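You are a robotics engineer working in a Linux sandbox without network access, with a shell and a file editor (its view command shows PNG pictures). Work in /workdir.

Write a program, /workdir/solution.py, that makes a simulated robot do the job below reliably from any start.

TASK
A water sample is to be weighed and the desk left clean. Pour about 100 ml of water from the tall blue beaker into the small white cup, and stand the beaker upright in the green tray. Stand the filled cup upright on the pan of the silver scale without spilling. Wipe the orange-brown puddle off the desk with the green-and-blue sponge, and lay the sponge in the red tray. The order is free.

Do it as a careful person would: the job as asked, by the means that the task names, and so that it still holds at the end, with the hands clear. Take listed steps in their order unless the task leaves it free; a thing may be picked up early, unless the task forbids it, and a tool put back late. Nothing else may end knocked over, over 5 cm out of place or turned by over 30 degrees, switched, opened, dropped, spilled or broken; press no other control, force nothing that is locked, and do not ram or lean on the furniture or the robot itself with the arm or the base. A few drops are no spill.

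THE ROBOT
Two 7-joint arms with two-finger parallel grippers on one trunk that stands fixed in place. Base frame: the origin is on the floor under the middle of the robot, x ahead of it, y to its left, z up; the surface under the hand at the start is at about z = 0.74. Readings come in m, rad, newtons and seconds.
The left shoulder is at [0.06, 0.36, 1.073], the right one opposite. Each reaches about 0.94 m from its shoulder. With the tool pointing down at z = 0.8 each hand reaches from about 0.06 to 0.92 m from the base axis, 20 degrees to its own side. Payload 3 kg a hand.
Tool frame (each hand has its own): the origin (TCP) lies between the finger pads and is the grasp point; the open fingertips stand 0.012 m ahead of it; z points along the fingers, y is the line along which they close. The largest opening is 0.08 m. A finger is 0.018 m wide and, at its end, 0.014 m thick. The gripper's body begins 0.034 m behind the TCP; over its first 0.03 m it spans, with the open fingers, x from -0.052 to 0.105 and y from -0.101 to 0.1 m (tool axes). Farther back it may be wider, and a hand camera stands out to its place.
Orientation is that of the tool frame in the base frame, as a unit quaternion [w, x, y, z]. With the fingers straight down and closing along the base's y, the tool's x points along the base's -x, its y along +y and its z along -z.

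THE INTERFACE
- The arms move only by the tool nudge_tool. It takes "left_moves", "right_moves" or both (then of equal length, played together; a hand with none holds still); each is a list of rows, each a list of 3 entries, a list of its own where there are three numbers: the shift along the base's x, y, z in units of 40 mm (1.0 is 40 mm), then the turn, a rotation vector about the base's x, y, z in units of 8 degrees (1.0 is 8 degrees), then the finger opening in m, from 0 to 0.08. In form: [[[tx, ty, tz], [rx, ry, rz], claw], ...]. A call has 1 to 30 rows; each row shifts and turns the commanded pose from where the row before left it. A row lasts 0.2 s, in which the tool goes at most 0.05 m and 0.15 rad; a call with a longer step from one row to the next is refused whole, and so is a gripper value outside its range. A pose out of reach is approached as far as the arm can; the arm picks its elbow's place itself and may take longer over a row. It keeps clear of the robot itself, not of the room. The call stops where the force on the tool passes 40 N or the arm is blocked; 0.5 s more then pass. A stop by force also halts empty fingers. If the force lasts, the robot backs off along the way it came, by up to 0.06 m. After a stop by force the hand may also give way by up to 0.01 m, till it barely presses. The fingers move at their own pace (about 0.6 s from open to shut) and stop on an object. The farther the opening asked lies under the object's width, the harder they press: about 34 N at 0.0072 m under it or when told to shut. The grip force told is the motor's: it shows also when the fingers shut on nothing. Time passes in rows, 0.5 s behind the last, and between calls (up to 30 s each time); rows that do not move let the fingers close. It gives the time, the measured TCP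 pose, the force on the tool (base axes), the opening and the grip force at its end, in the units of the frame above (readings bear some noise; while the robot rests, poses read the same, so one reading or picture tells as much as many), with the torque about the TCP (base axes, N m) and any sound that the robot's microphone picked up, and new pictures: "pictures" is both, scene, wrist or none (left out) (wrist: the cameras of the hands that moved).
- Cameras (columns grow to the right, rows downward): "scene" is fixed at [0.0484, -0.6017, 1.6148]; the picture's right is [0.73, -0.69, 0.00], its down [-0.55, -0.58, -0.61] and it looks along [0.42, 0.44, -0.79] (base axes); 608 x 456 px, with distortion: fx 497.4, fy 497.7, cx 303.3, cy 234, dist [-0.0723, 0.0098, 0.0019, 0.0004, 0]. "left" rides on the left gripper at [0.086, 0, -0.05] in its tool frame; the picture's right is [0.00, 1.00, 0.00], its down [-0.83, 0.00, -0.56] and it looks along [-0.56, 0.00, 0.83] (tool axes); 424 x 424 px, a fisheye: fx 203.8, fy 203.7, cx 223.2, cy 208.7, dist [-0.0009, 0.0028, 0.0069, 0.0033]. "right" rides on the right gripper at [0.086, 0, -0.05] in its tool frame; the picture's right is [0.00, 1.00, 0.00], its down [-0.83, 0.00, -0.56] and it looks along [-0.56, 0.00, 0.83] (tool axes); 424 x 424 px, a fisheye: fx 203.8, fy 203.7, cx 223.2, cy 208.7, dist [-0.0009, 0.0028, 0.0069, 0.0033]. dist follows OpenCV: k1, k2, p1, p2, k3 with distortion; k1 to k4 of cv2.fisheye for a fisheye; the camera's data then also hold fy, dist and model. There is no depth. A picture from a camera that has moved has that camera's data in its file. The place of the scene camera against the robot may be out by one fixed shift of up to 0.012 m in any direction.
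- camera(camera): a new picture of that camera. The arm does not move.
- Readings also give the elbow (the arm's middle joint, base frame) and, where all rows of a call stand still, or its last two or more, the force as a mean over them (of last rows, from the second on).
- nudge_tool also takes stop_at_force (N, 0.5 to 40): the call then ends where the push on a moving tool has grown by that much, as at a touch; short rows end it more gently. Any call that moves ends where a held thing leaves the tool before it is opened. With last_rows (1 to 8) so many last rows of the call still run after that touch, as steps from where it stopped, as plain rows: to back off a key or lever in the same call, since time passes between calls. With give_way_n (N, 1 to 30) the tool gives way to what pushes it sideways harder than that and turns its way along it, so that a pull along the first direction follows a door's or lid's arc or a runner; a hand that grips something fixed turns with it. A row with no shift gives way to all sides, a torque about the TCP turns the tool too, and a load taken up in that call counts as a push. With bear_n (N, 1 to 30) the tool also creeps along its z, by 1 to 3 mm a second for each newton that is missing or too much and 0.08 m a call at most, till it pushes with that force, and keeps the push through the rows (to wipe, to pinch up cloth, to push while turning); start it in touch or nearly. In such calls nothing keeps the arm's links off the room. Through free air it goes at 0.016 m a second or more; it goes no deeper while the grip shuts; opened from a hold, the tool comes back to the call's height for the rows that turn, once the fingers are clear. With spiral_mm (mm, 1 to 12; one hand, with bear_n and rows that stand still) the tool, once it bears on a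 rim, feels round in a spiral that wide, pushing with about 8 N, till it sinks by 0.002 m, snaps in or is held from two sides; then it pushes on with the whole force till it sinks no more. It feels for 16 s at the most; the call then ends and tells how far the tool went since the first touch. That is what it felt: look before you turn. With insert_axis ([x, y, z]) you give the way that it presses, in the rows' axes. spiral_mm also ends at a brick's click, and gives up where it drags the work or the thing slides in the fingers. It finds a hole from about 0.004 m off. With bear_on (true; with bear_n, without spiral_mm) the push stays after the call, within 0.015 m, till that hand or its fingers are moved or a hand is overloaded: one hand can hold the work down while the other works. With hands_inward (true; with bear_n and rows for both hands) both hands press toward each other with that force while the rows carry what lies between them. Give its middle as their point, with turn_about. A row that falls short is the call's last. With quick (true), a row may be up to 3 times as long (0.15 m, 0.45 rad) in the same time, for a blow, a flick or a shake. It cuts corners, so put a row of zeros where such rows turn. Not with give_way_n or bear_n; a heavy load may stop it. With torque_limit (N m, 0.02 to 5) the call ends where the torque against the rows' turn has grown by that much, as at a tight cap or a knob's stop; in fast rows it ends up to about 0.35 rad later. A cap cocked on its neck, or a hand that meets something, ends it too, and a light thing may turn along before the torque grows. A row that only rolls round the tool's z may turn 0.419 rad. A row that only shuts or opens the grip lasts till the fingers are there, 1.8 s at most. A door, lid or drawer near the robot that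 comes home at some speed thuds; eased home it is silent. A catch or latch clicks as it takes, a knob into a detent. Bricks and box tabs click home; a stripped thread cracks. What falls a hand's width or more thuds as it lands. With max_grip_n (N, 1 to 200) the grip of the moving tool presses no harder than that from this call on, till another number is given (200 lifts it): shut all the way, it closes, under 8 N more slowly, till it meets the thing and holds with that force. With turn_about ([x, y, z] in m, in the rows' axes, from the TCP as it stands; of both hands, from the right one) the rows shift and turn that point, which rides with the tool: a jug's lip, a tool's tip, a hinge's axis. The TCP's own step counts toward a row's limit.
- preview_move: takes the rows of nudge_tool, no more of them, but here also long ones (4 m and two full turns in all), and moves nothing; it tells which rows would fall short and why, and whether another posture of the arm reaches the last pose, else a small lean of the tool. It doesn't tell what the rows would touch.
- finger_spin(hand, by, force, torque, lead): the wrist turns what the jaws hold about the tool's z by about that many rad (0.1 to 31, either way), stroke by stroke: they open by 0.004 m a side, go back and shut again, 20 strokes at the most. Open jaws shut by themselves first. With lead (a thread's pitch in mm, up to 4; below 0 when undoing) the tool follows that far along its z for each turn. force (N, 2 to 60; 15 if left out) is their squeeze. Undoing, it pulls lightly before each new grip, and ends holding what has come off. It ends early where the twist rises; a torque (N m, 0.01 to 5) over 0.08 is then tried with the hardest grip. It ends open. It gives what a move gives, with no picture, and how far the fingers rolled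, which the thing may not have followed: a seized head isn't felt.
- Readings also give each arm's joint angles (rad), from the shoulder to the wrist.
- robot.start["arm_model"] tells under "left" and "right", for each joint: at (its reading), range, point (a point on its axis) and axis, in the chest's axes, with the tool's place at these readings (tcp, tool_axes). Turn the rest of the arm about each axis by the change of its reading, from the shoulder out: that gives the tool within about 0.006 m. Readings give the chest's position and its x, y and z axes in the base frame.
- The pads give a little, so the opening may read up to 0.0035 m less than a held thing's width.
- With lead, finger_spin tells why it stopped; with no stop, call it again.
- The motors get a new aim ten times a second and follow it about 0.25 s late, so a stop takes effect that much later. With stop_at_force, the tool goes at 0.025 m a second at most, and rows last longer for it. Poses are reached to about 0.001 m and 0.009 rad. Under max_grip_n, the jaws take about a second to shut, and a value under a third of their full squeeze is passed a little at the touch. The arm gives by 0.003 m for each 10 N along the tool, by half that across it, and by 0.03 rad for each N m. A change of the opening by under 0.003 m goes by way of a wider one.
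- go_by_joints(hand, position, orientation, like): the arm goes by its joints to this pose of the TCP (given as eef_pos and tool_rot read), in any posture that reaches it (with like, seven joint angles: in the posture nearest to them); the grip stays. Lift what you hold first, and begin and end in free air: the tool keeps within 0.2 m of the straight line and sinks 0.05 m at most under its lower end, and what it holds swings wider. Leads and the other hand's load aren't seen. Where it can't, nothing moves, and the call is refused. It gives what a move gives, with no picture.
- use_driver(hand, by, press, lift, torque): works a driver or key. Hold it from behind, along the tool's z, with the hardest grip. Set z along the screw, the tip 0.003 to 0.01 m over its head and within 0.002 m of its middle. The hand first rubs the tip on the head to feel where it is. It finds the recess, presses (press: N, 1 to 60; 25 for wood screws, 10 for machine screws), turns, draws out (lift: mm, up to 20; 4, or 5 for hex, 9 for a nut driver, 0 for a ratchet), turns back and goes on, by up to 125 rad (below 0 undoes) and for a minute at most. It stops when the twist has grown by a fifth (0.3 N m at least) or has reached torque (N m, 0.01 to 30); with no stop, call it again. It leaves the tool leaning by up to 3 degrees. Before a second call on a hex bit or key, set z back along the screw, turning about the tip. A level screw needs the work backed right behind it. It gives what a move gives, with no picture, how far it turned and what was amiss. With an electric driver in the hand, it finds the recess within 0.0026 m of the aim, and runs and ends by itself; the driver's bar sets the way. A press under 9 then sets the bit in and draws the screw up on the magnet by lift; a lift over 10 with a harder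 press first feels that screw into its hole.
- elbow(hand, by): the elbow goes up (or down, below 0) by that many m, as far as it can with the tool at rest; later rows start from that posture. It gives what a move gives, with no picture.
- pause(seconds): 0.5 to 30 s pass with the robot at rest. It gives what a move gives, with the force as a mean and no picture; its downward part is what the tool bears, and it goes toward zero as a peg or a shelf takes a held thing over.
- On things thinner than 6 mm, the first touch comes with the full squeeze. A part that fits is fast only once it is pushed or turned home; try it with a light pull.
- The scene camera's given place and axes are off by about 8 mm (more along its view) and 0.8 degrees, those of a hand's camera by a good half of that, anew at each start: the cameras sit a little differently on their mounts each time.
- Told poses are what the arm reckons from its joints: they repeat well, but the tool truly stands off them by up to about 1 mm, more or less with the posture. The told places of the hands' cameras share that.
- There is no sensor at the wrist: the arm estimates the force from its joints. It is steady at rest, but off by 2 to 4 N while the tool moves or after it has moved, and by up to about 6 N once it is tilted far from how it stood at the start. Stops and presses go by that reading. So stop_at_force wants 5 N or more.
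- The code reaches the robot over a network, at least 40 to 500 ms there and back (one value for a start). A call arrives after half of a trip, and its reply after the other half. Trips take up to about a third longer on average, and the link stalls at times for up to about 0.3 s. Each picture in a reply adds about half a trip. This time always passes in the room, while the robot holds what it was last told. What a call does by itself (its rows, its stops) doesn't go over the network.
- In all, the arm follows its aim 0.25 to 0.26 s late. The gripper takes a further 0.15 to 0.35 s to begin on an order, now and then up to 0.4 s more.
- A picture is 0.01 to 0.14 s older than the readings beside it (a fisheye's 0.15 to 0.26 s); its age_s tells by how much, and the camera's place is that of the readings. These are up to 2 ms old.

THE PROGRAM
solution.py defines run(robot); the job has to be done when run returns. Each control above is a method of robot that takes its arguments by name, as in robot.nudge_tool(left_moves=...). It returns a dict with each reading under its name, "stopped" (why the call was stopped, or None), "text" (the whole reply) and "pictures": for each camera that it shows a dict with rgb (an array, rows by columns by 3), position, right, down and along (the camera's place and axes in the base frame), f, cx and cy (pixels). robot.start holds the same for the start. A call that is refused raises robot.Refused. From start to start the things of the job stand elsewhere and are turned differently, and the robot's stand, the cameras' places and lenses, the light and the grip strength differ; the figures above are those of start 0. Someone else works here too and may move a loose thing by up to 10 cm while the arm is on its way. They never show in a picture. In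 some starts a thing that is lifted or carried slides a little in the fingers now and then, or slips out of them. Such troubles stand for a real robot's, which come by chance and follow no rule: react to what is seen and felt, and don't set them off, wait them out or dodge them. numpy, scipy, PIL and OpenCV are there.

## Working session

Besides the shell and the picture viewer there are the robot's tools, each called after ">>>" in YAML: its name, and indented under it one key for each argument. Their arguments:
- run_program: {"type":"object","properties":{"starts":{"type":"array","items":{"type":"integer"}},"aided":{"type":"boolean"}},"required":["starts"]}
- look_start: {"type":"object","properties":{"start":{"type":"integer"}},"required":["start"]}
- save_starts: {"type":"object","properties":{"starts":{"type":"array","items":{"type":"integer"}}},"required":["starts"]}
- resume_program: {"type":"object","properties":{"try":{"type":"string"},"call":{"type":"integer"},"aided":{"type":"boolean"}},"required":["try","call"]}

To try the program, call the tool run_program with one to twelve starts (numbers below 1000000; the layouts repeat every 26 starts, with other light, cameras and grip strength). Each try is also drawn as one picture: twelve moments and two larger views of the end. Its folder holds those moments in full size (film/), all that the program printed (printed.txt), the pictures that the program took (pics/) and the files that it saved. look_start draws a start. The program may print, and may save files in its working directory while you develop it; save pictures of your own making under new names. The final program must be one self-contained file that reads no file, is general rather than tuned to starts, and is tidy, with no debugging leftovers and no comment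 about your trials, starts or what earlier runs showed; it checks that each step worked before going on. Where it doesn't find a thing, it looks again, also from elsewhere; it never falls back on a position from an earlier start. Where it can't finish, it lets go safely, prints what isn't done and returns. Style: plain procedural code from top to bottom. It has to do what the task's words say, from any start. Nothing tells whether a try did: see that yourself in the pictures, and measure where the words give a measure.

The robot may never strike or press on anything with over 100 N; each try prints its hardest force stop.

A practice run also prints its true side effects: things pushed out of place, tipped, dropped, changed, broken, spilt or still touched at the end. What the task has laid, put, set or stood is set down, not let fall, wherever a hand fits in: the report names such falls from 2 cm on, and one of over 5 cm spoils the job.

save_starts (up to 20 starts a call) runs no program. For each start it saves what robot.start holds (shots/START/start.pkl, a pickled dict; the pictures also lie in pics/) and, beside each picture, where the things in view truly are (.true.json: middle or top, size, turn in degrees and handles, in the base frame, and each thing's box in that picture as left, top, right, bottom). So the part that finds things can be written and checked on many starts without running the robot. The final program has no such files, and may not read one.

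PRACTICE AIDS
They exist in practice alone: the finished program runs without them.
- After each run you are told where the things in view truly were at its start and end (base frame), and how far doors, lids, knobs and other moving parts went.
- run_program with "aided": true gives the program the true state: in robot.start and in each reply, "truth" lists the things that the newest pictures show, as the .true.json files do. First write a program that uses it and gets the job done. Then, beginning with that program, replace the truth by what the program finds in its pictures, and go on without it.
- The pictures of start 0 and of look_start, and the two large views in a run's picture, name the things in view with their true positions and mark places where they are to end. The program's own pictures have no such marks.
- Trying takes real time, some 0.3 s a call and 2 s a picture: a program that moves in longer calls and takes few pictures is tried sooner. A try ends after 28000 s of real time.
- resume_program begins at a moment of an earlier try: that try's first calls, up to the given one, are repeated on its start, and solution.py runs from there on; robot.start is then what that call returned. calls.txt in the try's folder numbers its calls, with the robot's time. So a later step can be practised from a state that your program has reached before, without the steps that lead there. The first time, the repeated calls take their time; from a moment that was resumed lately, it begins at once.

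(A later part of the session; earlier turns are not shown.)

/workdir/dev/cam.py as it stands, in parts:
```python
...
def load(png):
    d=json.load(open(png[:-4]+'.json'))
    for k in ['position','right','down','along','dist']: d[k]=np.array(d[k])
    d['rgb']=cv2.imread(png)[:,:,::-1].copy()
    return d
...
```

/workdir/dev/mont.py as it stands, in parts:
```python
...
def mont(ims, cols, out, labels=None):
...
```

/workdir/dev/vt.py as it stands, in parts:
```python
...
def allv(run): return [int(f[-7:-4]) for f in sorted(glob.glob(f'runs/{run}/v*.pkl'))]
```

```bash
cd /workdir; cat src/p4_job.py; cat dev/hook.py; cat dev/vt.py; cat dev/scales.py; ls runs | tail -30
```

```text
# ---------------------------------------------------------------- keeping track of things

def look_around(job, shift):
    """Views of the whole desk from both hands."""
    views = []
    for hand in (job.left, job.right):
        shots = []
        for x, y, z, lean in np.add(SURVEY[hand.side], [*shift, 0]):
            travel(job, hand, [(0, np.array([[x, y, DESK + z, 0, lean * DEG]]))], 'look over the desk')
            shots.append(snapshot(job, hand))
        park(job, hand)
        if hand.lens is None:
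            hand.lens = calibrate(told_lens(*shots[0]), [picture['rgb'] for picture, _, _ in shots])
        views += [develop(picture['rgb'], hand.lens, position, axes, OPEN, []) for picture, position, axes in shots]
    return views


def survey(job):
    """Note where everything is; while something is not seen, look again from other places."""
    unseen = list(LOOKS)
    for shift in SURVEY_SHIFTS:
        views = look_around(job, shift)
        for name in unseen[:]:
            place = locate(views, name, job.places)
            if place is not None:
                job.places[name] = place
                unseen.remove(name)
        job.unseen = unseen
        if job.spill is None:
            job.puddles = patches(views, 'orange', True, 30)[:1]
            job.spill = job.puddles[0].mean(0) if job.puddles else None
        elif not job.puddles:
            job.puddles = patches(views, 'orange', cells_near(job.spill, 0.12), 4)
        if not unseen and job.spill is not None:
            return


def observe(job, hand, target):
    """Take a picture, find the target in it and note other things that have moved; None if it is not seen."""
    views = [look(job, hand)]
    for name, known in job.places.items():
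        if name not in (target, hand.load, 'monitor'):
            score, share = match(views, name, known, (3, 5))[0]
            if share > 0.6 and score < 0.3 * share:
                place = locate(views, name, job.places, 0.14)
                if place is not None and match(views, name, place)[0, 1] > 0.6:
                    job.places[name] = place
    place = locate(views, target, job.places, 0.14)
    if place is None:
        return None
    job.places[target] = place
    return views[0]


def viewpoints(job, hand, spot, distance, avoid=None):
    """Options for aiming a hand's camera, past its load, at a spot on the desk, if need be from a new side."""
    aim = hand.lens['axes'][2] - 0.45 * bool(hand.load) * hand.lens['axes'][1]
    lowest = DESK + CARRY_LIFT - hand.foot[2] if hand.load else TRAVEL_HEIGHT
    options = []
    for lean in [hand.upright] if hand.load else [-15 * DEG, 5 * DEG]:
        for yaw in yaws_at(hand, spot):
            to_spot = rotation_of([0, 0, 0, yaw, lean]) @ (hand.lens['eye'] + distance * aim / np.linalg.norm(aim))
            x, y, z = [*spot[:2], DESK] - to_spot
            same = avoid is not None and abs(yaw - avoid) < 40 * DEG
            options.append(option(job, hand, [[x, y, max(z, lowest), yaw, lean]], 3 * same))
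    return options


def search(job, hand, name):
    """Look for a thing from other places until it is seen; return that view."""
    rise(job, hand)
    for distance in (0.17, 0.3) if hand.load else (0.28, 0.36):
        travel(job, hand, viewpoints(job, hand, job.places[name], distance, hand.yaw), f'look for the {name}')
        view = observe(job, hand, name)
        if view:
            return view
    raise Trouble(f'the {name} is not to be seen')


def arrive(job, hand, name, make_options, tolerance):
    """Travel to a thing, and follow it until a picture shows it where it was expected."""
    for _ in range(6):
        expected = job.places[name]
        keys = travel(job, hand, make_options(), f'the {name}')
        view = observe(job, hand, name)
        if view is None:
            search(job, hand, name)
        elif np.linalg.norm((job.places[name] - expected)[:2]) < tolerance:
            return keys + [*(job.places[name] - expected)[:2], 0, 0, 0], view
    raise Trouble(f'the {name} does not stay in one place')


# ---------------------------------------------------------------- picking up and putting away

def goal_options(job, hand):
    """Options for setting the load down in its tray or on the scale's pan; the sponge may go in one end first."""
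    support = GOALS[hand.load]
    spots = {'scale': [0], 'green tray': [0, -0.04, 0.04], 'red tray': [0, -0.015, 0.015, -0.032, 0.032]}[support]
    footprint, slants = load_solids(hand)[0][:32], [0]
    if hand.load == 'sponge':
        footprint = np.vstack([footprint, [(x, y, 0) for x in (-0.009, 0.009) for y in (-0.05, 0.05)]])
        slants = np.array([0, -8, 8, -16, 16]) * DEG
    options = []
    for x in spots:
        point = placed([x + PAN_AHEAD * (support == 'scale'), 0, FLOORS[support]], job.places[support])
        for yaw in yaws_at(hand, point):
            pose = standing_pose(hand, point, yaw)
            feet = pose[:3] + footprint @ rotation_of(pose).T
            room = -beside(SHAPES[support][0], *own_axes(feet, job.places[support])).max()
            for slant in slants if room > 0.012 else []:
                keys = [pose + [0, 0, lift + 0.045 * abs(slant), 0, slant]
                        for lift in (CARRY_LIFT - FLOORS[support], 0)]
                options.append(option(job, hand, keys, 50 * max(0.04 - room, 0) + 25 * abs(slant), below=[support]))
    return options


def grasp_options(job, hand, name):
    """Options for a grasp (look, hover, grasp) from which the thing can also be taken to its goal."""
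    place = job.places[name]
    point = place[[0, 1, 3]]
    if name == 'sponge':
        turns = [(place[2] + half * np.pi + skew, 12 * abs(skew)) for half in range(-3, 4) for skew in (0, -0.35, 0.35)]
    else:
        turns = [(yaw, 0) for yaw in yaws_at(hand, point)]
    options = []
    for lean in np.array(GRASP_LEANS[name]) * DEG:
        loaded = holding(hand, name, lean)
        later = min([40] + [cost for cost, _ in goal_options(job, loaded)]) if GOALS[name] in job.places else 0
        for yaw, price in turns:
            grasp = standing_pose(loaded, point, yaw)
            hover = grasp + UP * (0.028 + height_of(name) + loaded.foot[2])
            keys = [hover + UP * max(TRAVEL_HEIGHT - hover[2], 0), hover, grasp]
            options.append(option(job, hand, keys, later + price + 3 * abs(lean),
                                  target=name, below=[support_at(job.places, point)]))
    return options


def pick_up(job, hand, name):
    """Grasp a thing and lift it a little."""
    for _ in range(3):
        rise(job, hand)
        (_, hover, grasp), view = arrive(job, hand, name, lambda: grasp_options(job, hand, name), 0.012)
        expected = job.places[name]
        move(job, hand, hover)
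        view = observe(job, hand, name)
        shift = np.array([*(job.places[name] - expected)[:2], 0, 0, 0])
        if view and np.linalg.norm(shift) < 0.008:
            break
    else:
        raise Trouble(f'the {name} could not be placed between the fingers')
    move(job, hand, hover + shift - UP * 0.01)
    move(job, hand, grasp + shift, step=0.005, stop_at_force=9)
    set_fingers(job, hand, 0.0, max_grip_n=GRIP_FORCE[name])
    if not holds(job, hand, name):
        raise Trouble(f'the fingers missed the {name}')
    hand.load, hand.upright, hand.foot = name, grasp[4], grip_offset(name, grasp[4])
    hand.first_width = width_of(job, hand)
    move(job, hand, pose_of(job, hand) + UP * SKIM_LIFT, step=0.005)


def at_goal(job, name):
    """Whether a thing was last seen well inside its tray or on the pan."""
    if name not in job.places or GOALS[name] not in job.places or name in (job.left.load, job.right.load):
        return False
    x, y = own_axes(job.places[name], job.places[GOALS[name]])
    if name == 'cup':
        return max(abs(x - PAN_AHEAD), abs(y)) < 0.04
    return abs(x) < 0.075 and abs(y) < 0.04


def put_away(job, hand):
    """Stand the load at its goal, and check that it is there; return the view that shows it."""
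    name = hand.load
    keys, _ = arrive(job, hand, GOALS[name], lambda: goal_options(job, hand), 0.006)
    set_down(job, hand, keys[-1])
    view = observe(job, hand, name) or search(job, hand, name)
    if not at_goal(job, name):
        raise Trouble(f'the {name} is not well placed on the {GOALS[name]}')
    return view


def free_spots(job, name):
    """Points of the bare desk with room around them for a thing."""
    spots = np.mgrid[0.36:0.66:0.04, -0.42:0.42:0.04].reshape(2, -1).T
    room = [np.linalg.norm(spots - cell, axis=1) for cells in job.puddles for cell in cells[::5]]
    return [np.array([*spot, DESK]) for spot in spots[np.min([room_at(job.places, spots, name), *room], 0) > 0.07]]


def put_on_desk(job, hand, spots):
    """Stand the load on the bare desk, at a near one of the spots."""
    here = pose_of(job, hand)
    options = []
    for spot in sorted(spots, key=lambda spot: np.linalg.norm(spot[:2] - here[:2]))[:12]:
        for yaw in yaws_at(hand, spot)[::2]:
            pose = standing_pose(hand, spot, yaw)
            options.append(option(job, hand, [pose + UP * CARRY_LIFT, pose],
                                  10 * np.linalg.norm(spot[:2] - here[:2])))
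    set_down(job, hand, travel(job, hand, options, 'a free spot')[-1])


# ---- development hooks
import pickle, traceback, time
_N={'blue beaker':'beaker','small white cup':'cup','green pass tray':'green tray','red rework tray':'red tray','kitchen scale':'scale','sponge':'sponge','small monitor':'monitor'}
_n=[0]; _job=[None]; _last=[None,0]
def log(*a):
    with open('log.txt','a') as f: _print(*a,file=f)
_print=print
def print(*a): log('!!',*a); _print(*a)
def _where(): return '>'.join(f.name for f in traceback.extract_stack()[:-2] if f.name not in('<lambda>','run','_snap','look','_obs','_w','attempt','play','nudge') and 'solution' in f.filename)
_snapshot=snapshot
def _snap(job,hand):
    _job[0]=job; out=_snapshot(job,hand); _n[0]+=1
    d=dict(pic=out[0],position=out[1],axes=out[2],side=hand.side,width=job.reply[hand.side+'_gripper_width'],load=hand.load,upright=hand.upright,foot=hand.foot,lens=hand.lens,truth=job.reply.get('truth'),where=_where(),places=dict(job.places),t=job.reply['t'],pose=pose_of(job,hand))
    pickle.dump(d,open(f'v{_n[0]:03d}.pkl','wb')); return out
snapshot=_snap
_observe=observe
def _obs(job,hand,target):
    old=dict(job.places); v=_observe(job,hand,target); T={_N.get(t['name']):t for t in job.reply.get('truth') or []}
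    e=np.round((job.places[target][:2]-T[target]['centre'][:2])*1000,1) if target in T else ''
    log(f"  t{job.reply['t']:.0f} v{_n[0]} {_where()} {target}",'SEEN' if v else 'NOT SEEN','err',e,'pose',np.round(pose_of(job,hand)/[1,1,1,DEG,DEG],3).tolist(),'moved',{k:np.round((job.places[k]-old[k])[:2]*1000).tolist() for k in old if np.linalg.norm((job.places[k]-old[k])[:2])>.006})
    return v
observe=_obs
_nudge=nudge
def nudge(job,hand,rows,**k):
    try: return _nudge(job,hand,rows,**k)
    finally:
        r=job.reply; h=hand.side
        t=[t for t in r.get('truth') or [] if _N.get(t['name'])==hand.load] if hand.load else []
        if t:
            p,a=frame_of(job,hand); o=(np.array(t[0]['centre'])-p)@a*1000
            if _last[0]!=hand.load or np.linalg.norm(o-_last[1])>(8 if hand.load=='sponge' else 4):
                log(f"  t{r['t']:.0f} {'HOLD' if _last[0]!=hand.load else 'SLID'} {hand.load} {_where()}",np.round(o,1),'tilt',t[0].get('tilt'),'top',round((t[0].get('top_z',0)-t[0]['centre'][2])*1000),'lean',round((pose_of(job,hand)[4]-hand.upright)/DEG),'w',r[h+'_gripper_width']); _last[:]=hand.load,o
        elif not hand.load: _last[0]=None
        if r['stopped'] or 'bear_n' in k or r.get('heard'): log(f"  t{r['t']:.0f} {_where()} {k} stop={str(r['stopped'])[:30]} z={r[h+'_eef_pos'][2]} F={r[h+'_force']} w={r[h+'_gripper_width']} {r.get('heard') or ''}")
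_reachable=reachable
def reachable(job,hand,keys):
    ok=_reachable(job,hand,keys)
    if not ok: log('  unreachable',_where(),np.round(np.array(keys)[[0,-1]]/[1,1,1,DEG,DEG],2).tolist())
    return ok
_survey=survey
def survey(job):
    old=dict(job.places); s=_survey(job); log(f"  t{job.reply['t']:.0f} survey missing",[k for k in LOOKS if job.places.get(k) is old.get(k)],{k:np.round(v[:2],3).tolist() for k,v in job.places.items()},'puddle',[len(c) for c in job.puddles],job.spill); return s
_wet=wet_patches
def wet_patches(job,hand,spot,ch,*a):
    p=_wet(job,hand,spot,ch,*a); log(f"  t{job.reply['t']:.0f} v{_n[0]} wet {ch}",[(len(c),np.round(c.mean(0),3).tolist()) for c in p]); return p
_sb=seat_vessel
def seat_vessel(hand,position,axes):
    _sb(hand,position,axes); t=[t for t in _job[0].reply.get('truth') or [] if _N.get(t['name'])==hand.load]
    mid=(hand.foot+[0,0,height_of(hand.load)/2])@rotation_of([0,0,0,0,hand.upright])
    log(f"    inhand v{_n[0]}",np.round(hand.foot*1000,1),'err',t and np.round((position+axes@mid-t[0]['centre'])*1000,1))
_wm=water_ml
def water_ml(view,name,foot):
    ml=_wm(view,name,foot); log(f'    ML v{_n[0]}',name,ml and round(ml)); return ml
_tip=tip
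def tip(job,hand,yaw,tilt):
    log('    TIP',round(yaw/DEG),round(tilt,1)); return _tip(job,hand,yaw,tilt)
_hs=has_slid
def has_slid(job,hand):
    if hand.load in INSIDES: log(f"    dw {hand.load} {(job.reply[hand.side+'_gripper_width']-hand.first_width)*1000:.1f} lift {(pose_of(job,hand)[2]+hand.foot[2]-DESK)*1000:.0f}",np.round(pose_of(job,hand)[:2],2))
    return _hs(job,hand)
import os,glob,pickle,time,sys; os.chdir('/workdir'); sys.path.insert(0,'dev')
exec(open('src/p1_head.py').read()+open('src/p2_vision.py').read())
from mont import mont
AX=np.array([[0,1,0],[-.8265,0,-.563],[-.563,0,.8265]]); AX/=np.linalg.norm(AX,axis=1)[:,None]; AT=np.array([.0862,0,-.0497])
NAMES={'blue beaker':'beaker','small white cup':'cup','green pass tray':'green tray','red rework tray':'red tray','kitchen scale':'scale','sponge':'sponge','small monitor':'monitor'}
def tool(c):
    R=np.array([c['right'],c['down'],c['along']]).T@AX; return np.array(c['position'])-R@AT,R
def places(truth):
    T={}
    for t in truth:
        n=NAMES.get(t['name'])
        if not n: continue
        yaw=np.radians(t.get('yaw',0))
        if n=='sponge': k=np.array(t['corners']); d=k[1]-k[0]; d=d if np.hypot(*d[:2])>.075 else k[2]-k[1]; yaw=np.arctan2(d[1],d[0])
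        if n=='scale': yaw+=np.pi/2
        if n=='monitor': yaw-=np.pi/2
        T[n]=np.array([*t['centre'][:2],yaw,t['foot_top_z'][0] if 'foot_top_z' in t else t['top_z']-.032])
    return T
def survey(d):
    views=[];T={};info=[]
    for h in ('left','right'):
        R=[pickle.load(open(f,'rb')) for f in sorted(glob.glob(f'{d}/snap*_{h}.pkl'))][:3]; C=[r['pictures'][h] for r in R]
        for r in R: T.update(places(r['truth']))
        l0=told_lens(C[0],*tool(C[0])); lens=calibrate(l0,[c['rgb'] for c in C]); info.append(np.round((lens['eye']-l0['eye'])@AX.T*1000,1))
        views+=[dict(develop(c['rgb'],lens,*tool(c),0.08,[]),raw=c['rgb'],lens=lens) for c in C]
    return views,T,info
def draw(v,curves,sc=1.5,gamma=.8):
    im=cv2.resize((255*(v['raw'][:,:,::-1]/255)**gamma*(0.5+.5*v['free'][...,None])).astype(np.uint8),None,fx=sc,fy=sc,interpolation=cv2.INTER_CUBIC)
    for cu in curves:
        for q in (pixels(v,cu)+.5)*sc-.5: cv2.circle(im,(int(round(q[0])),int(round(q[1]))),1,(0,0,255),-1)
    return im
def err(n,p,t):
    if p is None or t is None: return None
    a=(p[2]-t[2]+np.pi/2)%np.pi-np.pi/2 if n not in('cup','beaker') else 0
    return np.round([*(p[:2]-t[:2])*1000,a/DEG],1)
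exec(open('src/p3_motion.py').read()+open('src/p4_job.py').read()+open('src/p5_steps.py').read())
def lv(run,k,mask=True):
    d=pickle.load(open(f'runs/{run}/v{k:03d}.pkl','rb')); lens=d['lens']
    if lens is None:
        for j in range(k,k+9):
            e=pickle.load(open(f'runs/{run}/v{j:03d}.pkl','rb'))
            if e['side']==d['side'] and e['lens'] is not None: lens=e['lens']; break
        else: lens=told_lens(d['pic'],d['position'],d['axes'])
    h=SimpleNamespace(load=d['load'],upright=d['upright'],foot=d['foot'],lens=lens)
    v=dict(develop(d['pic']['rgb'],lens,d['position'],d['axes'],d['width'],load_solids(h) if mask else []),raw=d['pic']['rgb']); d['hand']=h; d['T']=places(d['truth'] or [])
    return v,d
def allv(run): return [int(f[-7:-4]) for f in sorted(glob.glob(f'runs/{run}/v*.pkl'))]
# usage: scales.py run-prefix...  -> dev/v.png with the scale's display after the cup was set down
from vt import *
ims=[];lab=[]
for pre in sys.argv[1:]:
  for run in sorted(os.path.basename(r) for r in glob.glob(f'runs/{pre}*')):
    ks=[k for k in allv(run) if (lambda d:'put_away' in d['where'] and 'arrive' not in d['where'] and d['side']=='left' and not d['load'] and 'cup' in d['places'] and d['places']['cup'][3]>.75 and np.linalg.norm(d['pose'][:2]-d['places']['cup'][:2])<.05)(pickle.load(open(f'runs/{run}/v{k:03d}.pkl','rb')))]
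    if not ks: continue
    v,d=lv(run,ks[-1]); sc=d['places']['scale']
    g=np.mgrid[-0.062:-0.108:-0.0004,0.045:-0.045:-0.0004].transpose(1,2,0)
    pts=placed(np.dstack([g,np.full(g.shape[:2],.018)]).reshape(-1,3),sc).reshape(*g.shape[:2],3)
    im=sample(dict(v,raw=v['raw'].astype(np.float32)),pts,'raw')[0]; im=np.clip(im/np.percentile(im,90)*230,0,255).astype(np.uint8)[:,:,::-1]
    ims.append(np.ascontiguousarray(im)); lab.append(run.split('start')[1])
mont(ims,6,'dev/v.png',lab); print('ok')
044_start126
044_start129
045_start312
045_start313
045_start314
045_start315
045_start316
045_start317
045_start318
045_start319
045_start320
045_start321
045_start322
045_start323
046_start313
047_start313
048_start313
049_start313
050_start131
050_start132
050_start133
050_start134
050_start135
050_start136
050_start137
050_start138
050_start139
050_start140
050_start141
050_start313
```

```bash
cd /workdir; ls runs/050_start131; grep -H "wet drops" runs/050_*/log.txt; grep -H "TIP" runs/050_*/log.txt; grep -H "wet drops" runs/04[234]_*/log.txt | grep -v '\[\]$'; cat dev/ed.py; cat dev/mont.py
```

```text
calls.txt
film
film.png
log.txt
pics
printed.txt
solution.py
v001.pkl
v002.pkl
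v003.pkl
v004.pkl
v005.pkl
v006.pkl
v007.pkl
v008.pkl
v009.pkl
v010.pkl
v011.pkl
v012.pkl
v013.pkl
v014.pkl
v015.pkl
v016.pkl
v017.pkl
v018.pkl
v019.pkl
v020.pkl
v021.pkl
v022.pkl
v023.pkl
v024.pkl
v025.pkl
v026.pkl
v027.pkl
v028.pkl
v029.pkl
v030.pkl
v031.pkl
v032.pkl
v033.pkl
runs/050_start131/log.txt:  t175 v22 wet drops []
runs/050_start132/log.txt:  t162 v21 wet drops [(16, [0.583, 0.129])]
runs/050_start133/log.txt:  t165 v22 wet drops [(32, [0.408, 0.166])]
runs/050_start134/log.txt:  t144 v21 wet drops [(18, [0.505, -0.013])]
runs/050_start135/log.txt:  t149 v21 wet drops [(10, [0.38, 0.042])]
runs/050_start136/log.txt:  t138 v21 wet drops []
runs/050_start137/log.txt:  t148 v21 wet drops []
runs/050_start138/log.txt:  t144 v22 wet drops []
runs/050_start139/log.txt:  t164 v23 wet drops []
runs/050_start140/log.txt:  t150 v21 wet drops [(6, [0.606, -0.136])]
runs/050_start141/log.txt:  t140 v21 wet drops []
runs/050_start313/log.txt:  t138 v22 wet drops []
runs/050_start131/log.txt:    TIP 111 82.3
runs/050_start132/log.txt:    TIP 123 82.3
runs/050_start133/log.txt:    TIP 161 82.3
runs/050_start134/log.txt:    TIP 124 82.3
runs/050_start135/log.txt:    TIP 118 82.3
runs/050_start136/log.txt:    TIP 116 82.3
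runs/050_start137/log.txt:    TIP 118 82.3
runs/050_start138/log.txt:    TIP 156 82.3
runs/050_start139/log.txt:    TIP 114 82.3
runs/050_start139/log.txt:    TIP 114 83.5
runs/050_start140/log.txt:    TIP 91 82.3
runs/050_start141/log.txt:    TIP 116 82.3
runs/050_start313/log.txt:    TIP 111 82.3
runs/042_start72/log.txt:  t286 v33 wet drops [(12, [0.588, -0.118])]
runs/042_start95/log.txt:  t136 v21 wet drops [(11, [0.553, 0.144])]
runs/042_start98/log.txt:  t150 v21 wet drops [(19, [0.414, -0.041])]
runs/044_start121/log.txt:  t332 v44 wet drops [(12, [0.564, 0.14])]
def sub(f,*pairs):
    f='/workdir/src/'+f; s=open(f).read()
    for a,b in zip(pairs[::2],pairs[1::2]):
        assert s.count(a)==1,(s.count(a),a); s=s.replace(a,b)
    open(f,'w').write(s)
def fn(f,name,new):
    """replace a whole top-level function"""
    import re
    f='/workdir/src/'+f; s=open(f).read(); a=s.index('def '+name+'('); m=re.search(r'\n\n\n(?=\S)|\n\n\n\Z|\Z',s[a:]); b=a+m.start()
    s=s[:a]+new.strip('\n')+s[b:] if new else s[:a]+s[b+3:]
    open(f,'w').write(s if s.endswith('\n') else s+'\n')
import cv2, numpy as np, sys
def mont(ims, cols, out, labels=None):
    h=max(i.shape[0] for i in ims); w=max(i.shape[1] for i in ims)
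    rows=(len(ims)+cols-1)//cols
    M=np.zeros((rows*h,cols*w,3),np.uint8)
    for k,i in enumerate(ims):
        i=i.copy()
        if labels: cv2.putText(i,str(labels[k]),(5,20),0,0.7,(0,0,255),2)
        M[k//cols*h:k//cols*h+i.shape[0],k%cols*w:k%cols*w+i.shape[1]]=i
    cv2.imwrite(out,M)
if __name__=='__main__':
    for n,r in enumerate([range(0,9),range(9,18),range(18,27)]):
        mont([cv2.imread(f'shots/{s}/pics/000_scene.png') for s in r],3,f'dev/m{n}.png',list(r))
```

```bash
cd /workdir; cat src/p2_vision.py
```

```text
# ---------------------------------------------------------------- pictures

def pixels(view, points):
    """Project base-frame points through the fisheye lens."""
    local = (points - view['eye']) @ view['axes'].T
    off_axis = np.hypot(local[..., 0], local[..., 1]) + 1e-12
    angle = np.arctan2(off_axis, local[..., 2])
    bent = angle * np.polyval([*view['dist'][::-1], 1], np.minimum(angle, 1.4) ** 2)
    return local[..., :2] * (bent / off_axis)[..., None] * view['focal'] + view['middle']


def sample(view, points, *channels):
    """Channels of the picture at a 2-D array of points; 0 beyond its border."""
    uv = pixels(view, points).astype(np.float32)
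    return [cv2.remap(view[name], uv, None, cv2.INTER_LINEAR) for name in channels]


def level(height):
    """The cells of the desk as points at a height."""
    return np.dstack([GRID, np.full(GRID.shape[:2], height)])


def ramp(value, middle, width):
    return np.clip((value - middle) / width, -1, 1)


def dip(channel):
    """How far each pixel lies under the median of its surroundings."""
    coarse = np.uint8(np.clip(128 + 400 * cv2.GaussianBlur(channel, (0, 0), 1.2), 0, 255))
    return (np.float32(cv2.medianBlur(coarse, 51)) - coarse) / 400


def outline(view, points, count=72):
    """Points along the silhouette of a convex solid, and their outward steps of one pixel."""
    rays = points - view['eye']
    reach = np.linalg.norm(rays.mean(0))
    axis = rays.mean(0) / reach
    across = np.linalg.svd(axis[None])[2][1:]
    flat = rays @ across.T / (rays @ axis)[:, None]
    hull = flat[cv2.convexHull(flat.astype(np.float32), returnPoints=False)[:, 0]]
    sides = np.roll(hull, -1, 0) - hull
    lengths = np.linalg.norm(sides, axis=1)
    ends = np.cumsum(lengths)
    along = (np.arange(count) + 0.5) / count * ends[-1]
    side = np.searchsorted(ends, along)
    heading = sides[side] / lengths[side, None]
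    edge = hull[side] + heading * (along - ends[side] + lengths[side])[:, None]
    outward = heading[:, ::-1] * [1, -1]
    return view['eye'] + reach * (axis + edge @ across), reach * outward @ across / view['focal'][0]


def climb(score, start, steps):
    """The nearest maximum of a score, to a fiftieth of the steps."""
    size = len(start)
    simplex = np.vstack([np.zeros(size), np.eye(size)])
    best = minimize(lambda change: -score(start + change * steps), simplex[0], method='Nelder-Mead',
                    options={'initial_simplex': simplex, 'xatol': 0.02, 'fatol': 1e-3, 'maxfev': 60 * size})
    return start + best.x * steps


def told_lens(picture, position, rotation):
    """The camera of a picture in the axes of its tool."""
    return {'eye': (np.array(picture['position']) - position) @ rotation,
            'axes': np.array([picture['right'], picture['down'], picture['along']]) @ rotation,
            'focal': np.array([picture['f'], picture['fy']]),
            'middle': np.array([picture['cx'], picture['cy']]),
            'dist': np.array(picture['dist'])}


def calibrate(lens, images):
    """Find where the camera really sits from the black pads of the open fingers."""
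    grey = [cv2.GaussianBlur(image.astype(np.float32).mean(2), (0, 0), 0.8) for image in images]
    light = np.log(np.max([image / np.percentile(image, 85) for image in grey], 0) + 0.03)

    def darkness(shift, widths=(0.8, 1.6)):
        view = dict(lens, eye=lens['eye'] + shift @ lens['axes'], light=light.astype(np.float32))
        total = 0
        for side in (1, -1):
            edge, out = outline(view, PAD * [1, side, 1], 36)
            steps = np.multiply.outer(widths, out)
            total += np.tanh(sample(view, edge + steps, 'light')[0] - sample(view, edge - steps, 'light')[0]).mean()
        return total / 2

    shifts = np.mgrid[-9:10:3, -12:13:3, -24:25:4].reshape(3, -1).T / 1000
    shift = max(shifts, key=lambda shift: darkness(shift, (2, 5)))
    shift = climb(darkness, climb(lambda shift: darkness(shift, (2, 4)), shift, 0.002), 0.001)
    return dict(lens, eye=lens['eye'] + shift @ lens['axes']) if darkness(shift) > 0.35 else lens


def free_pixels(lens, shape, opening, load):
    """Where the picture shows the room rather than the gripper or its load."""
    free = np.zeros(shape, np.uint8)
    cv2.circle(free, (shape[1] // 2, shape[0] // 2), int(0.55 * shape[0]), 1, -1)
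    across = np.tan(np.linspace(-1.25, 1.25, 40)) * 0.06
    body = pixels(lens, np.c_[np.full(40, 0.016), across, np.full(40, -0.031)])
    cv2.fillPoly(free, [np.int32([*body, (body[-1, 0], 2 * shape[0]), (body[0, 0], 2 * shape[0])])], 0)
    for solid in [(FINGER + [0, opening / 2, 0]) * [1, side, 1] for side in (1, -1)] + load:
        edge, out = outline(lens, solid)
        cv2.fillPoly(free, [np.int32(pixels(lens, edge + 4 * out))], 0)
    return free.astype(np.float32)


def develop(image, lens, position, rotation, opening, load):
    """Turn a picture into maps that say, from -1 to 1, how much a pixel looks like each thing."""
    view = dict(lens, eye=position + rotation @ lens['eye'], axes=lens['axes'] @ rotation.T)
    view['free'] = free_pixels(lens, image.shape[:2], opening, load)
    rgb = view['rgb'] = cv2.GaussianBlur(image.astype(np.float32), (0, 0), 0.8)
    glare = rgb.max(2) > 248
    colours, free = sample(view, level(DESK)[12:-12:2, 25:-25:2], 'rgb', 'free')
    colours = colours[(free > 0.99) & (colours.max(2) < 248)]
    if len(colours) < 50:
        colours = rgb[view['free'] > 0]
    colours = colours[np.argsort(colours.sum(1))]
    rgb = rgb / np.maximum(np.median(colours[len(colours) * 6 // 10:], 0), 1)
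    light = rgb.mean(2)
    red, green, blue = np.moveaxis(rgb, 2, 0) / (light + 0.03)
    warm = (red + green) / 2 - blue
    lit = ramp(light, 0.1, 0.04)
    grey = ramp(-np.ptp([red, green, blue], axis=0), -0.2, 0.05)
    view['light'] = np.log(light + 0.03)
    view['tint'] = warm
    view['blue'] = np.minimum(ramp(blue - np.maximum(red, green), 0.11, 0.08), lit)
    view['green'] = np.minimum(ramp(green - np.maximum(red, blue), 0.2, 0.12), lit)
    view['red'] = np.minimum(ramp(red - green - 1.5 * np.maximum(green - blue, 0), 0.35, 0.25), lit)
    view['orange'] = np.minimum(ramp(np.minimum(red - green, green - blue), 0.09, 0.05), ramp(light, 0.25, 0.05))
    view['drops'] = np.minimum(ramp(dip(warm), 0.016, 0.01), ramp(dip(view['light'] + 0.1), 0.035, 0.02))
    view['cream'] = np.where(glare, -1, np.min([ramp(warm, 0.03, 0.03), grey, ramp(light, 0.17, 0.04)], 0))
    view['black'] = np.minimum(ramp(-light, -0.3, 0.1), np.maximum(grey, ramp(-light, -0.14, 0.03)))
    slope = np.hypot(*np.gradient(view['light']))
    plain = np.minimum(grey, ramp(light, 0.3, 0.1))
    view['edges'] = np.minimum(ramp(slope, 0.025, 0.02), cv2.erode(plain, np.ones((5, 5))))
    view['mint'] = np.minimum(ramp(green - (red + blue) / 2, 0.035, 0.025), plain)
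    return view


# ---------------------------------------------------------------- finding things

def cells_near(point, radius):
    return np.linalg.norm(GRID - point[:2], axis=2) < radius


def plan_map(views, channel, height):
    """A channel of several views, laid out on the level plane at a height."""
    maps = np.array([sample(view, level(height), channel, 'free') for view in views])
    return (maps[:, 0] * maps[:, 1]).sum(0) / np.maximum(maps[:, 1].sum(0), 1)


def likely_places(views, name, allowed, floor):
    """The places on the desk where the colours of the views best match a thing."""
    yaws, parts = LOOKS[name]
    offsets = np.mgrid[-60:61, -60:61].transpose(1, 2, 0) * CELL
    scores = np.zeros((len(yaws),) + GRID.shape[:2], np.float32)
    for channel, part in parts:
        plan = plan_map(views, channel, floor + part[1][-1][0])
        for score, yaw in zip(scores, yaws):
            gap = beside(part, *own_axes(offsets, (0, 0, yaw)))
            inside = np.abs(gap) < CELL if channel == 'edges' else gap < 0
            around = (gap > 0.008) & (gap < 0.022)
            kernel = inside / inside.sum() - 0.6 * around / around.sum()
            score += cv2.filter2D(plan, -1, kernel, borderType=cv2.BORDER_CONSTANT)
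    best = np.where(allowed, scores.max(0), -9)
    places = []
    for _ in range(3):
        cell = np.unravel_index(best.argmax(), best.shape)
        places.append(np.array([*GRID[cell], yaws[scores[(slice(None), *cell)].argmax()], floor]))
        best[cells_near(GRID[cell], 0.04)] = -9
    return places


def contrast(view, solid, channel, widths=(0.8, 1.8)):
    """How sharply a channel falls off across the silhouette of a solid, and the share of it in view."""
    edge, out = outline(view, solid)
    steps = np.multiply.outer(widths, out)
    inner = sample(view, edge - steps, 'free', channel, 'light')
    outer = sample(view, edge + steps, 'free', channel, 'light')
    free = inner[0] * outer[0]
    by_colour = (inner[1] - outer[1]) / 2
    by_light = np.tanh(np.abs(inner[2] - outer[2]) / 0.15)
    share = {'edges': 1.0, 'cream': 0.62}.get(channel, 0.15)
    return np.array([(free * (share * by_light + (1 - share) * by_colour)).mean(), free.mean()])


def match(views, name, place, widths=(0.8, 1.8)):
    """The contrast of a thing at a place, and the share of it in view, for each view."""
    solids = [(placed(part_points(part), place), channel) for channel, part in LOOKS[name][1]]
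    return np.mean([[contrast(view, *solid, widths) for view in views] for solid in solids], 0)


def settle(views, name, place, places):
    """Shift a thing until its outline best matches the views; also tell how well it does."""
    shares = match(views, name, place)[:, 1]
    order = np.argsort([np.linalg.norm(view['eye'][:2] - place[:2]) - share for view, share in zip(views, shares)])
    views = [views[i] for i in order[:3] if shares[i] > 0.25]
    if not views:
        return place, 0
    place = place.copy()
    size = 3 if len(LOOKS[name][0]) > 1 else 2
    for widths, step in (((2, 5), 0.005), ((0.8, 1.8), 0.0015)):
        place[3] = floor_at(places, place) if name in GOALS else DESK
        place[:size] = climb(lambda trial: match(views, name, [*trial, *place[size:]], widths)[:, 0].sum(),
                             place[:size], step * np.array([1, 1, 12])[:size])
    score, share = match(views, name, place, (1.5, 3)).sum(0)
    return place, score / max(share, 0.45)


def locate(views, name, places, radius=None):
    """Where the views show a thing, within a radius of its last place or anywhere; else None."""
    allowed = np.ones(GRID.shape[:2], bool)
    guesses, floor = [], DESK
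    if name in places:
        guesses, floor = [places[name]], places[name][3]
        if radius:
            allowed = cells_near(places[name], radius)
    if name == 'sponge' and 'green tray' in places:
        allowed &= beside(TRAY[0], *own_axes(GRID, places['green tray'])) > 0.02
    if name == 'monitor':
        allowed &= GRID[..., 0] > 0.45
    guesses += likely_places(views, name, allowed, floor)
    best, best_fit = None, GOOD_FIT[name]
    for guess in guesses:
        place, fit = settle(views, name, guess, places)
        unmoved = name in places and np.linalg.norm((place - places[name])[:2]) < 0.012
        if fit + 0.1 * unmoved > best_fit:
            best, best_fit = place, fit + 0.1 * unmoved
    return best


def patches(views, channel, allowed, least):
    """The patches of the desk that show in a channel, largest first, each as its cells."""
    shown = np.uint8((plan_map(views, channel, DESK) > 0.1) & allowed)
    shown = cv2.morphologyEx(shown, cv2.MORPH_OPEN, np.ones((2, 2)))
    count, labels = cv2.connectedComponents(cv2.dilate(shown, np.ones((7, 7))))
    found = [GRID[(labels == label) & (shown > 0)] for label in range(1, count)]
    return sorted((cells for cells in found if len(cells) >= least), key=len, reverse=True)


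def bare_desk(view, places):
    """The cells of the desk that no known thing covers in a view."""
    covered = np.zeros_like(view['free'])
    for name, place in places.items():
        for part in SHAPES[name] if name != 'monitor' else []:
            points = placed(part_points(part), place)
            if (points.mean(0) - view['eye']) @ view['axes'][2] > 0.05:
                edge, out = outline(view, points)
                cv2.fillPoly(covered, [np.int32(pixels(view, edge + 10 * out))], 1)
    return (plan_map([dict(view, covered=covered)], 'covered', DESK) < 0.5) & (GRID[..., 0] > 0.29)


def inner_radius(name, height):
    return np.interp(height, *np.transpose(INSIDES[name]))


def water_ml(view, name, foot):
    """The water in an upright vessel, from the height of the edge of its surface; None if no edge shows."""
    bottom, top = INSIDES[name][0][0], height_of(name)
    heights = np.arange(bottom + 0.004, top - 0.008, 0.0005)
    unit = ring(1.0, 90)
    edge = foot + unit * inner_radius(name, heights)[:, None, None] + UP[:3] * heights[:, None, None]
    rays = edge - view['eye']
    at_rim = view['eye'] + rays * ((foot[2] + top - view['eye'][2]) / rays[..., 2:])
    open_to_view = np.linalg.norm(at_rim[..., :2] - foot[:2], axis=2) < inner_radius(name, top) - 0.003
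    step = unit * np.linalg.norm(rays, axis=2, keepdims=True) * 1.5 / view['focal'][0]
    water, _ = sample(view, edge - step, 'tint', 'free')
    wall, free = sample(view, edge + step, 'tint', 'free')
    weight = open_to_view * free
    scores = (weight * np.tanh((water - wall) / WATER_TINT[name])).sum(1) / (weight.sum(1) + 8)
    scores = np.convolve(scores, np.hanning(7) / 3, 'same')
    if scores.max() < 0.15:
        return None
    slices = np.linspace(bottom, heights[scores.argmax()], 50)
    return 1e6 * np.mean(np.pi * inner_radius(name, slices) ** 2) * (slices[-1] - bottom)
```

```bash
cd /workdir; export PYTHONPATH=dev:$PYTHONPATH; cat > /tmp/d.py <<'E'
from vt import *
ims=[];lab=[]
for run,k in [('050_start132',21),('050_start133',22),('050_start134',21),('050_start135',21),('050_start140',21),('042_start98',21)]:
    d=pickle.load(open(f'runs/{run}/v{k:03d}.pkl','rb')); ims.append(cv2.resize(d['pic']['rgb'][:,:,::-1],None,fx=1.3,fy=1.3)); lab.append(run)
mont(ims,3,'dev/v.png',lab)
E
python /tmp/d.py
```

```text
(no output)
```

View /workdir/dev/v.png

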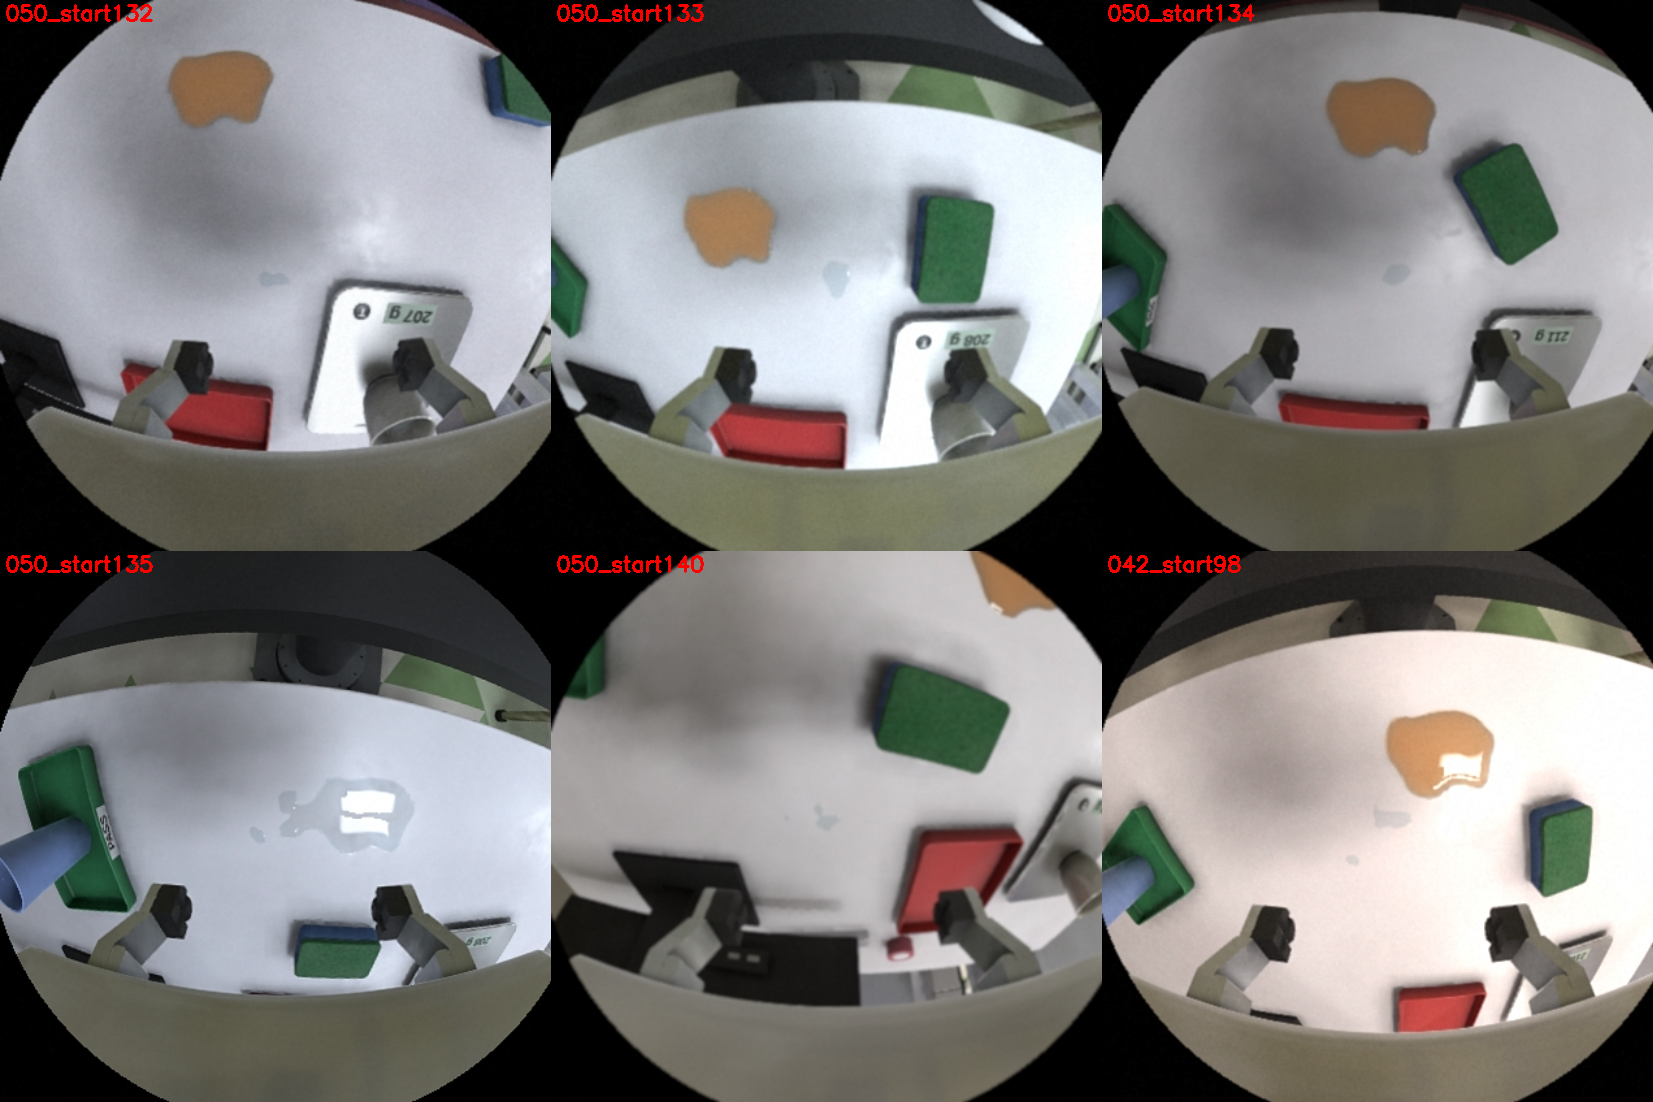

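```bash
cd /workdir; export PYTHONPATH=dev:$PYTHONPATH; cat runs/050_start135/log.txt | cut -c1-200 | tail -32; cat > /tmp/d.py <<'E'
from vt import *
ims=[];lab=[]
run='050_start135'
for k in allv(run):
    if k in (1,3,11,13,14,17,21,24,25,26,28,30):
        d=pickle.load(open(f'runs/{run}/v{k:03d}.pkl','rb')); ims.append(d['pic']['rgb'][:,:,::-1]); lab.append(f"{k} {d['where'][-28:]}")
mont(ims,4,'dev/v.png',lab)
E
python /tmp/d.py
```

```text
  t98 v15 stow>put_away beaker SEEN err [ 0.2 -0.4] pose [0.404, -0.33, 0.91, 63.953, -35.13] moved {}
  t110 v16 stow>pick_up>arrive cup SEEN err [-0.8 -1.1] pose [0.398, -0.139, 0.9, 4.128, 0.115] moved {}
  t112 v17 stow>pick_up cup SEEN err [-0.7 -0.5] pose [0.398, -0.14, 0.846, 4.7, -0.334] moved {}
  t119 HOLD cup stow>pick_up>move [-0.3  0.  16. ] tilt 0 top -789 lean 0 w 0.0676
    dw cup 0.0 lift 10 [ 0.4  -0.14]
    dw cup 0.0 lift 10 [0.45 0.11]
    inhand v18 [  3.5   2.4 -57.6] err [ 3.   2.3 -3. ]
    dw cup 0.0 lift 43 [0.45 0.11]
    inhand v19 [  0.4  -0.4 -56.1] err [ 0.  -0.5 -1.5]
  t130 v19 stow>put_away>arrive scale SEEN err [-0.7 -0.8] pose [0.616, 0.219, 0.841, 0.802, -0.116] moved {}
  t135 stow>put_away>set_down>touch_down {'stop_at_force': 5} stop=stopped in row 12 (left hand): z=0.8128 F=[0.2, 0.1, -0.5] w=0.0676 
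  t139 v20 stow>put_away cup SEEN err [0.  0.7] pose [0.618, 0.219, 0.91, 0.802, -0.116] moved {}
    ML v20 cup 98
  t149 v21 wet drops [(10, [0.38, 0.042])]
  t155 v22 wipe_desk>pick_up>arrive sponge SEEN err [-1.3  0.2] pose [0.518, 0.0, 0.901, -92.431, -0.165] moved {}
  t158 v23 wipe_desk>pick_up sponge SEEN err [-1.1  0.7] pose [0.519, 0.001, 0.8, -92.431, 0.083] moved {}
  t167 HOLD sponge wipe_desk>pick_up>move [-0.4 -0.   7.6] tilt None top 17 lean 0 w 0.0252
  t174 wipe_desk>wipe>touch_down {'stop_at_force': 5} stop=stopped in row 17 (left hand): z=0.7637 F=[-0.4, 0.4, 1.9] w=0.0244 
  t177 wipe_desk>wipe>move {'bear_n': 6} stop=None z=0.7605 F=[-3.1, -0.6, 5.2] w=0.0247 
  t180 wipe_desk>wipe>move {'bear_n': 6} stop=None z=0.7603 F=[4.4, -0.1, 5.5] w=0.0247 
  t183 wipe_desk>wipe>move {'bear_n': 6} stop=None z=0.7598 F=[-1.1, 2.2, 6.0] w=0.0247 
  t186 wipe_desk>wipe>move {'bear_n': 6} stop=None z=0.7596 F=[4.7, -1.0, 8.3] w=0.0247 
  t188 wipe_desk>wipe>move {'bear_n': 6} stop=None z=0.7599 F=[-2.3, 0.3, 5.1] w=0.0247 
  t193 v24 wet orange []
  t200 wipe_desk>wipe>touch_down {'stop_at_force': 5} stop=stopped in row 17 (left hand): z=0.7633 F=[-0.2, -0.2, 2.6] w=0.0244 
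  t203 wipe_desk>wipe>move {'bear_n': 6} stop=None z=0.7605 F=[-3.3, 0.7, 4.3] w=0.0247 
  t205 wipe_desk>wipe>move {'bear_n': 6} stop=None z=0.7601 F=[3.8, 0.5, 5.9] w=0.0247 
  t211 v25 stow>put_away>arrive red tray SEEN err [-1.2  0. ] pose [0.699, 0.021, 0.808, -87.731, 0.162] moved {}
  t217 stow>put_away>set_down>touch_down {'stop_at_force': 5} stop=stopped in row 18 (left hand): z=0.767 F=[0.5, -0.1, 1.4] w=0.0244 
  t222 v26 stow>put_away sponge SEEN err [-1.2  0.4] pose [0.7, 0.021, 0.91, -87.731, -0.089] moved {}
  t261 survey missing [] {'monitor': [0.711, -0.357], 'green tray': [0.401, -0.335], 'red tray': [0.699, -0.012], 'scale': [0.599, 0.22], 'beaker': [0.403, -0.333], 'cup': [0.616, 0.219], 'sponge': [0
!! Done.
```

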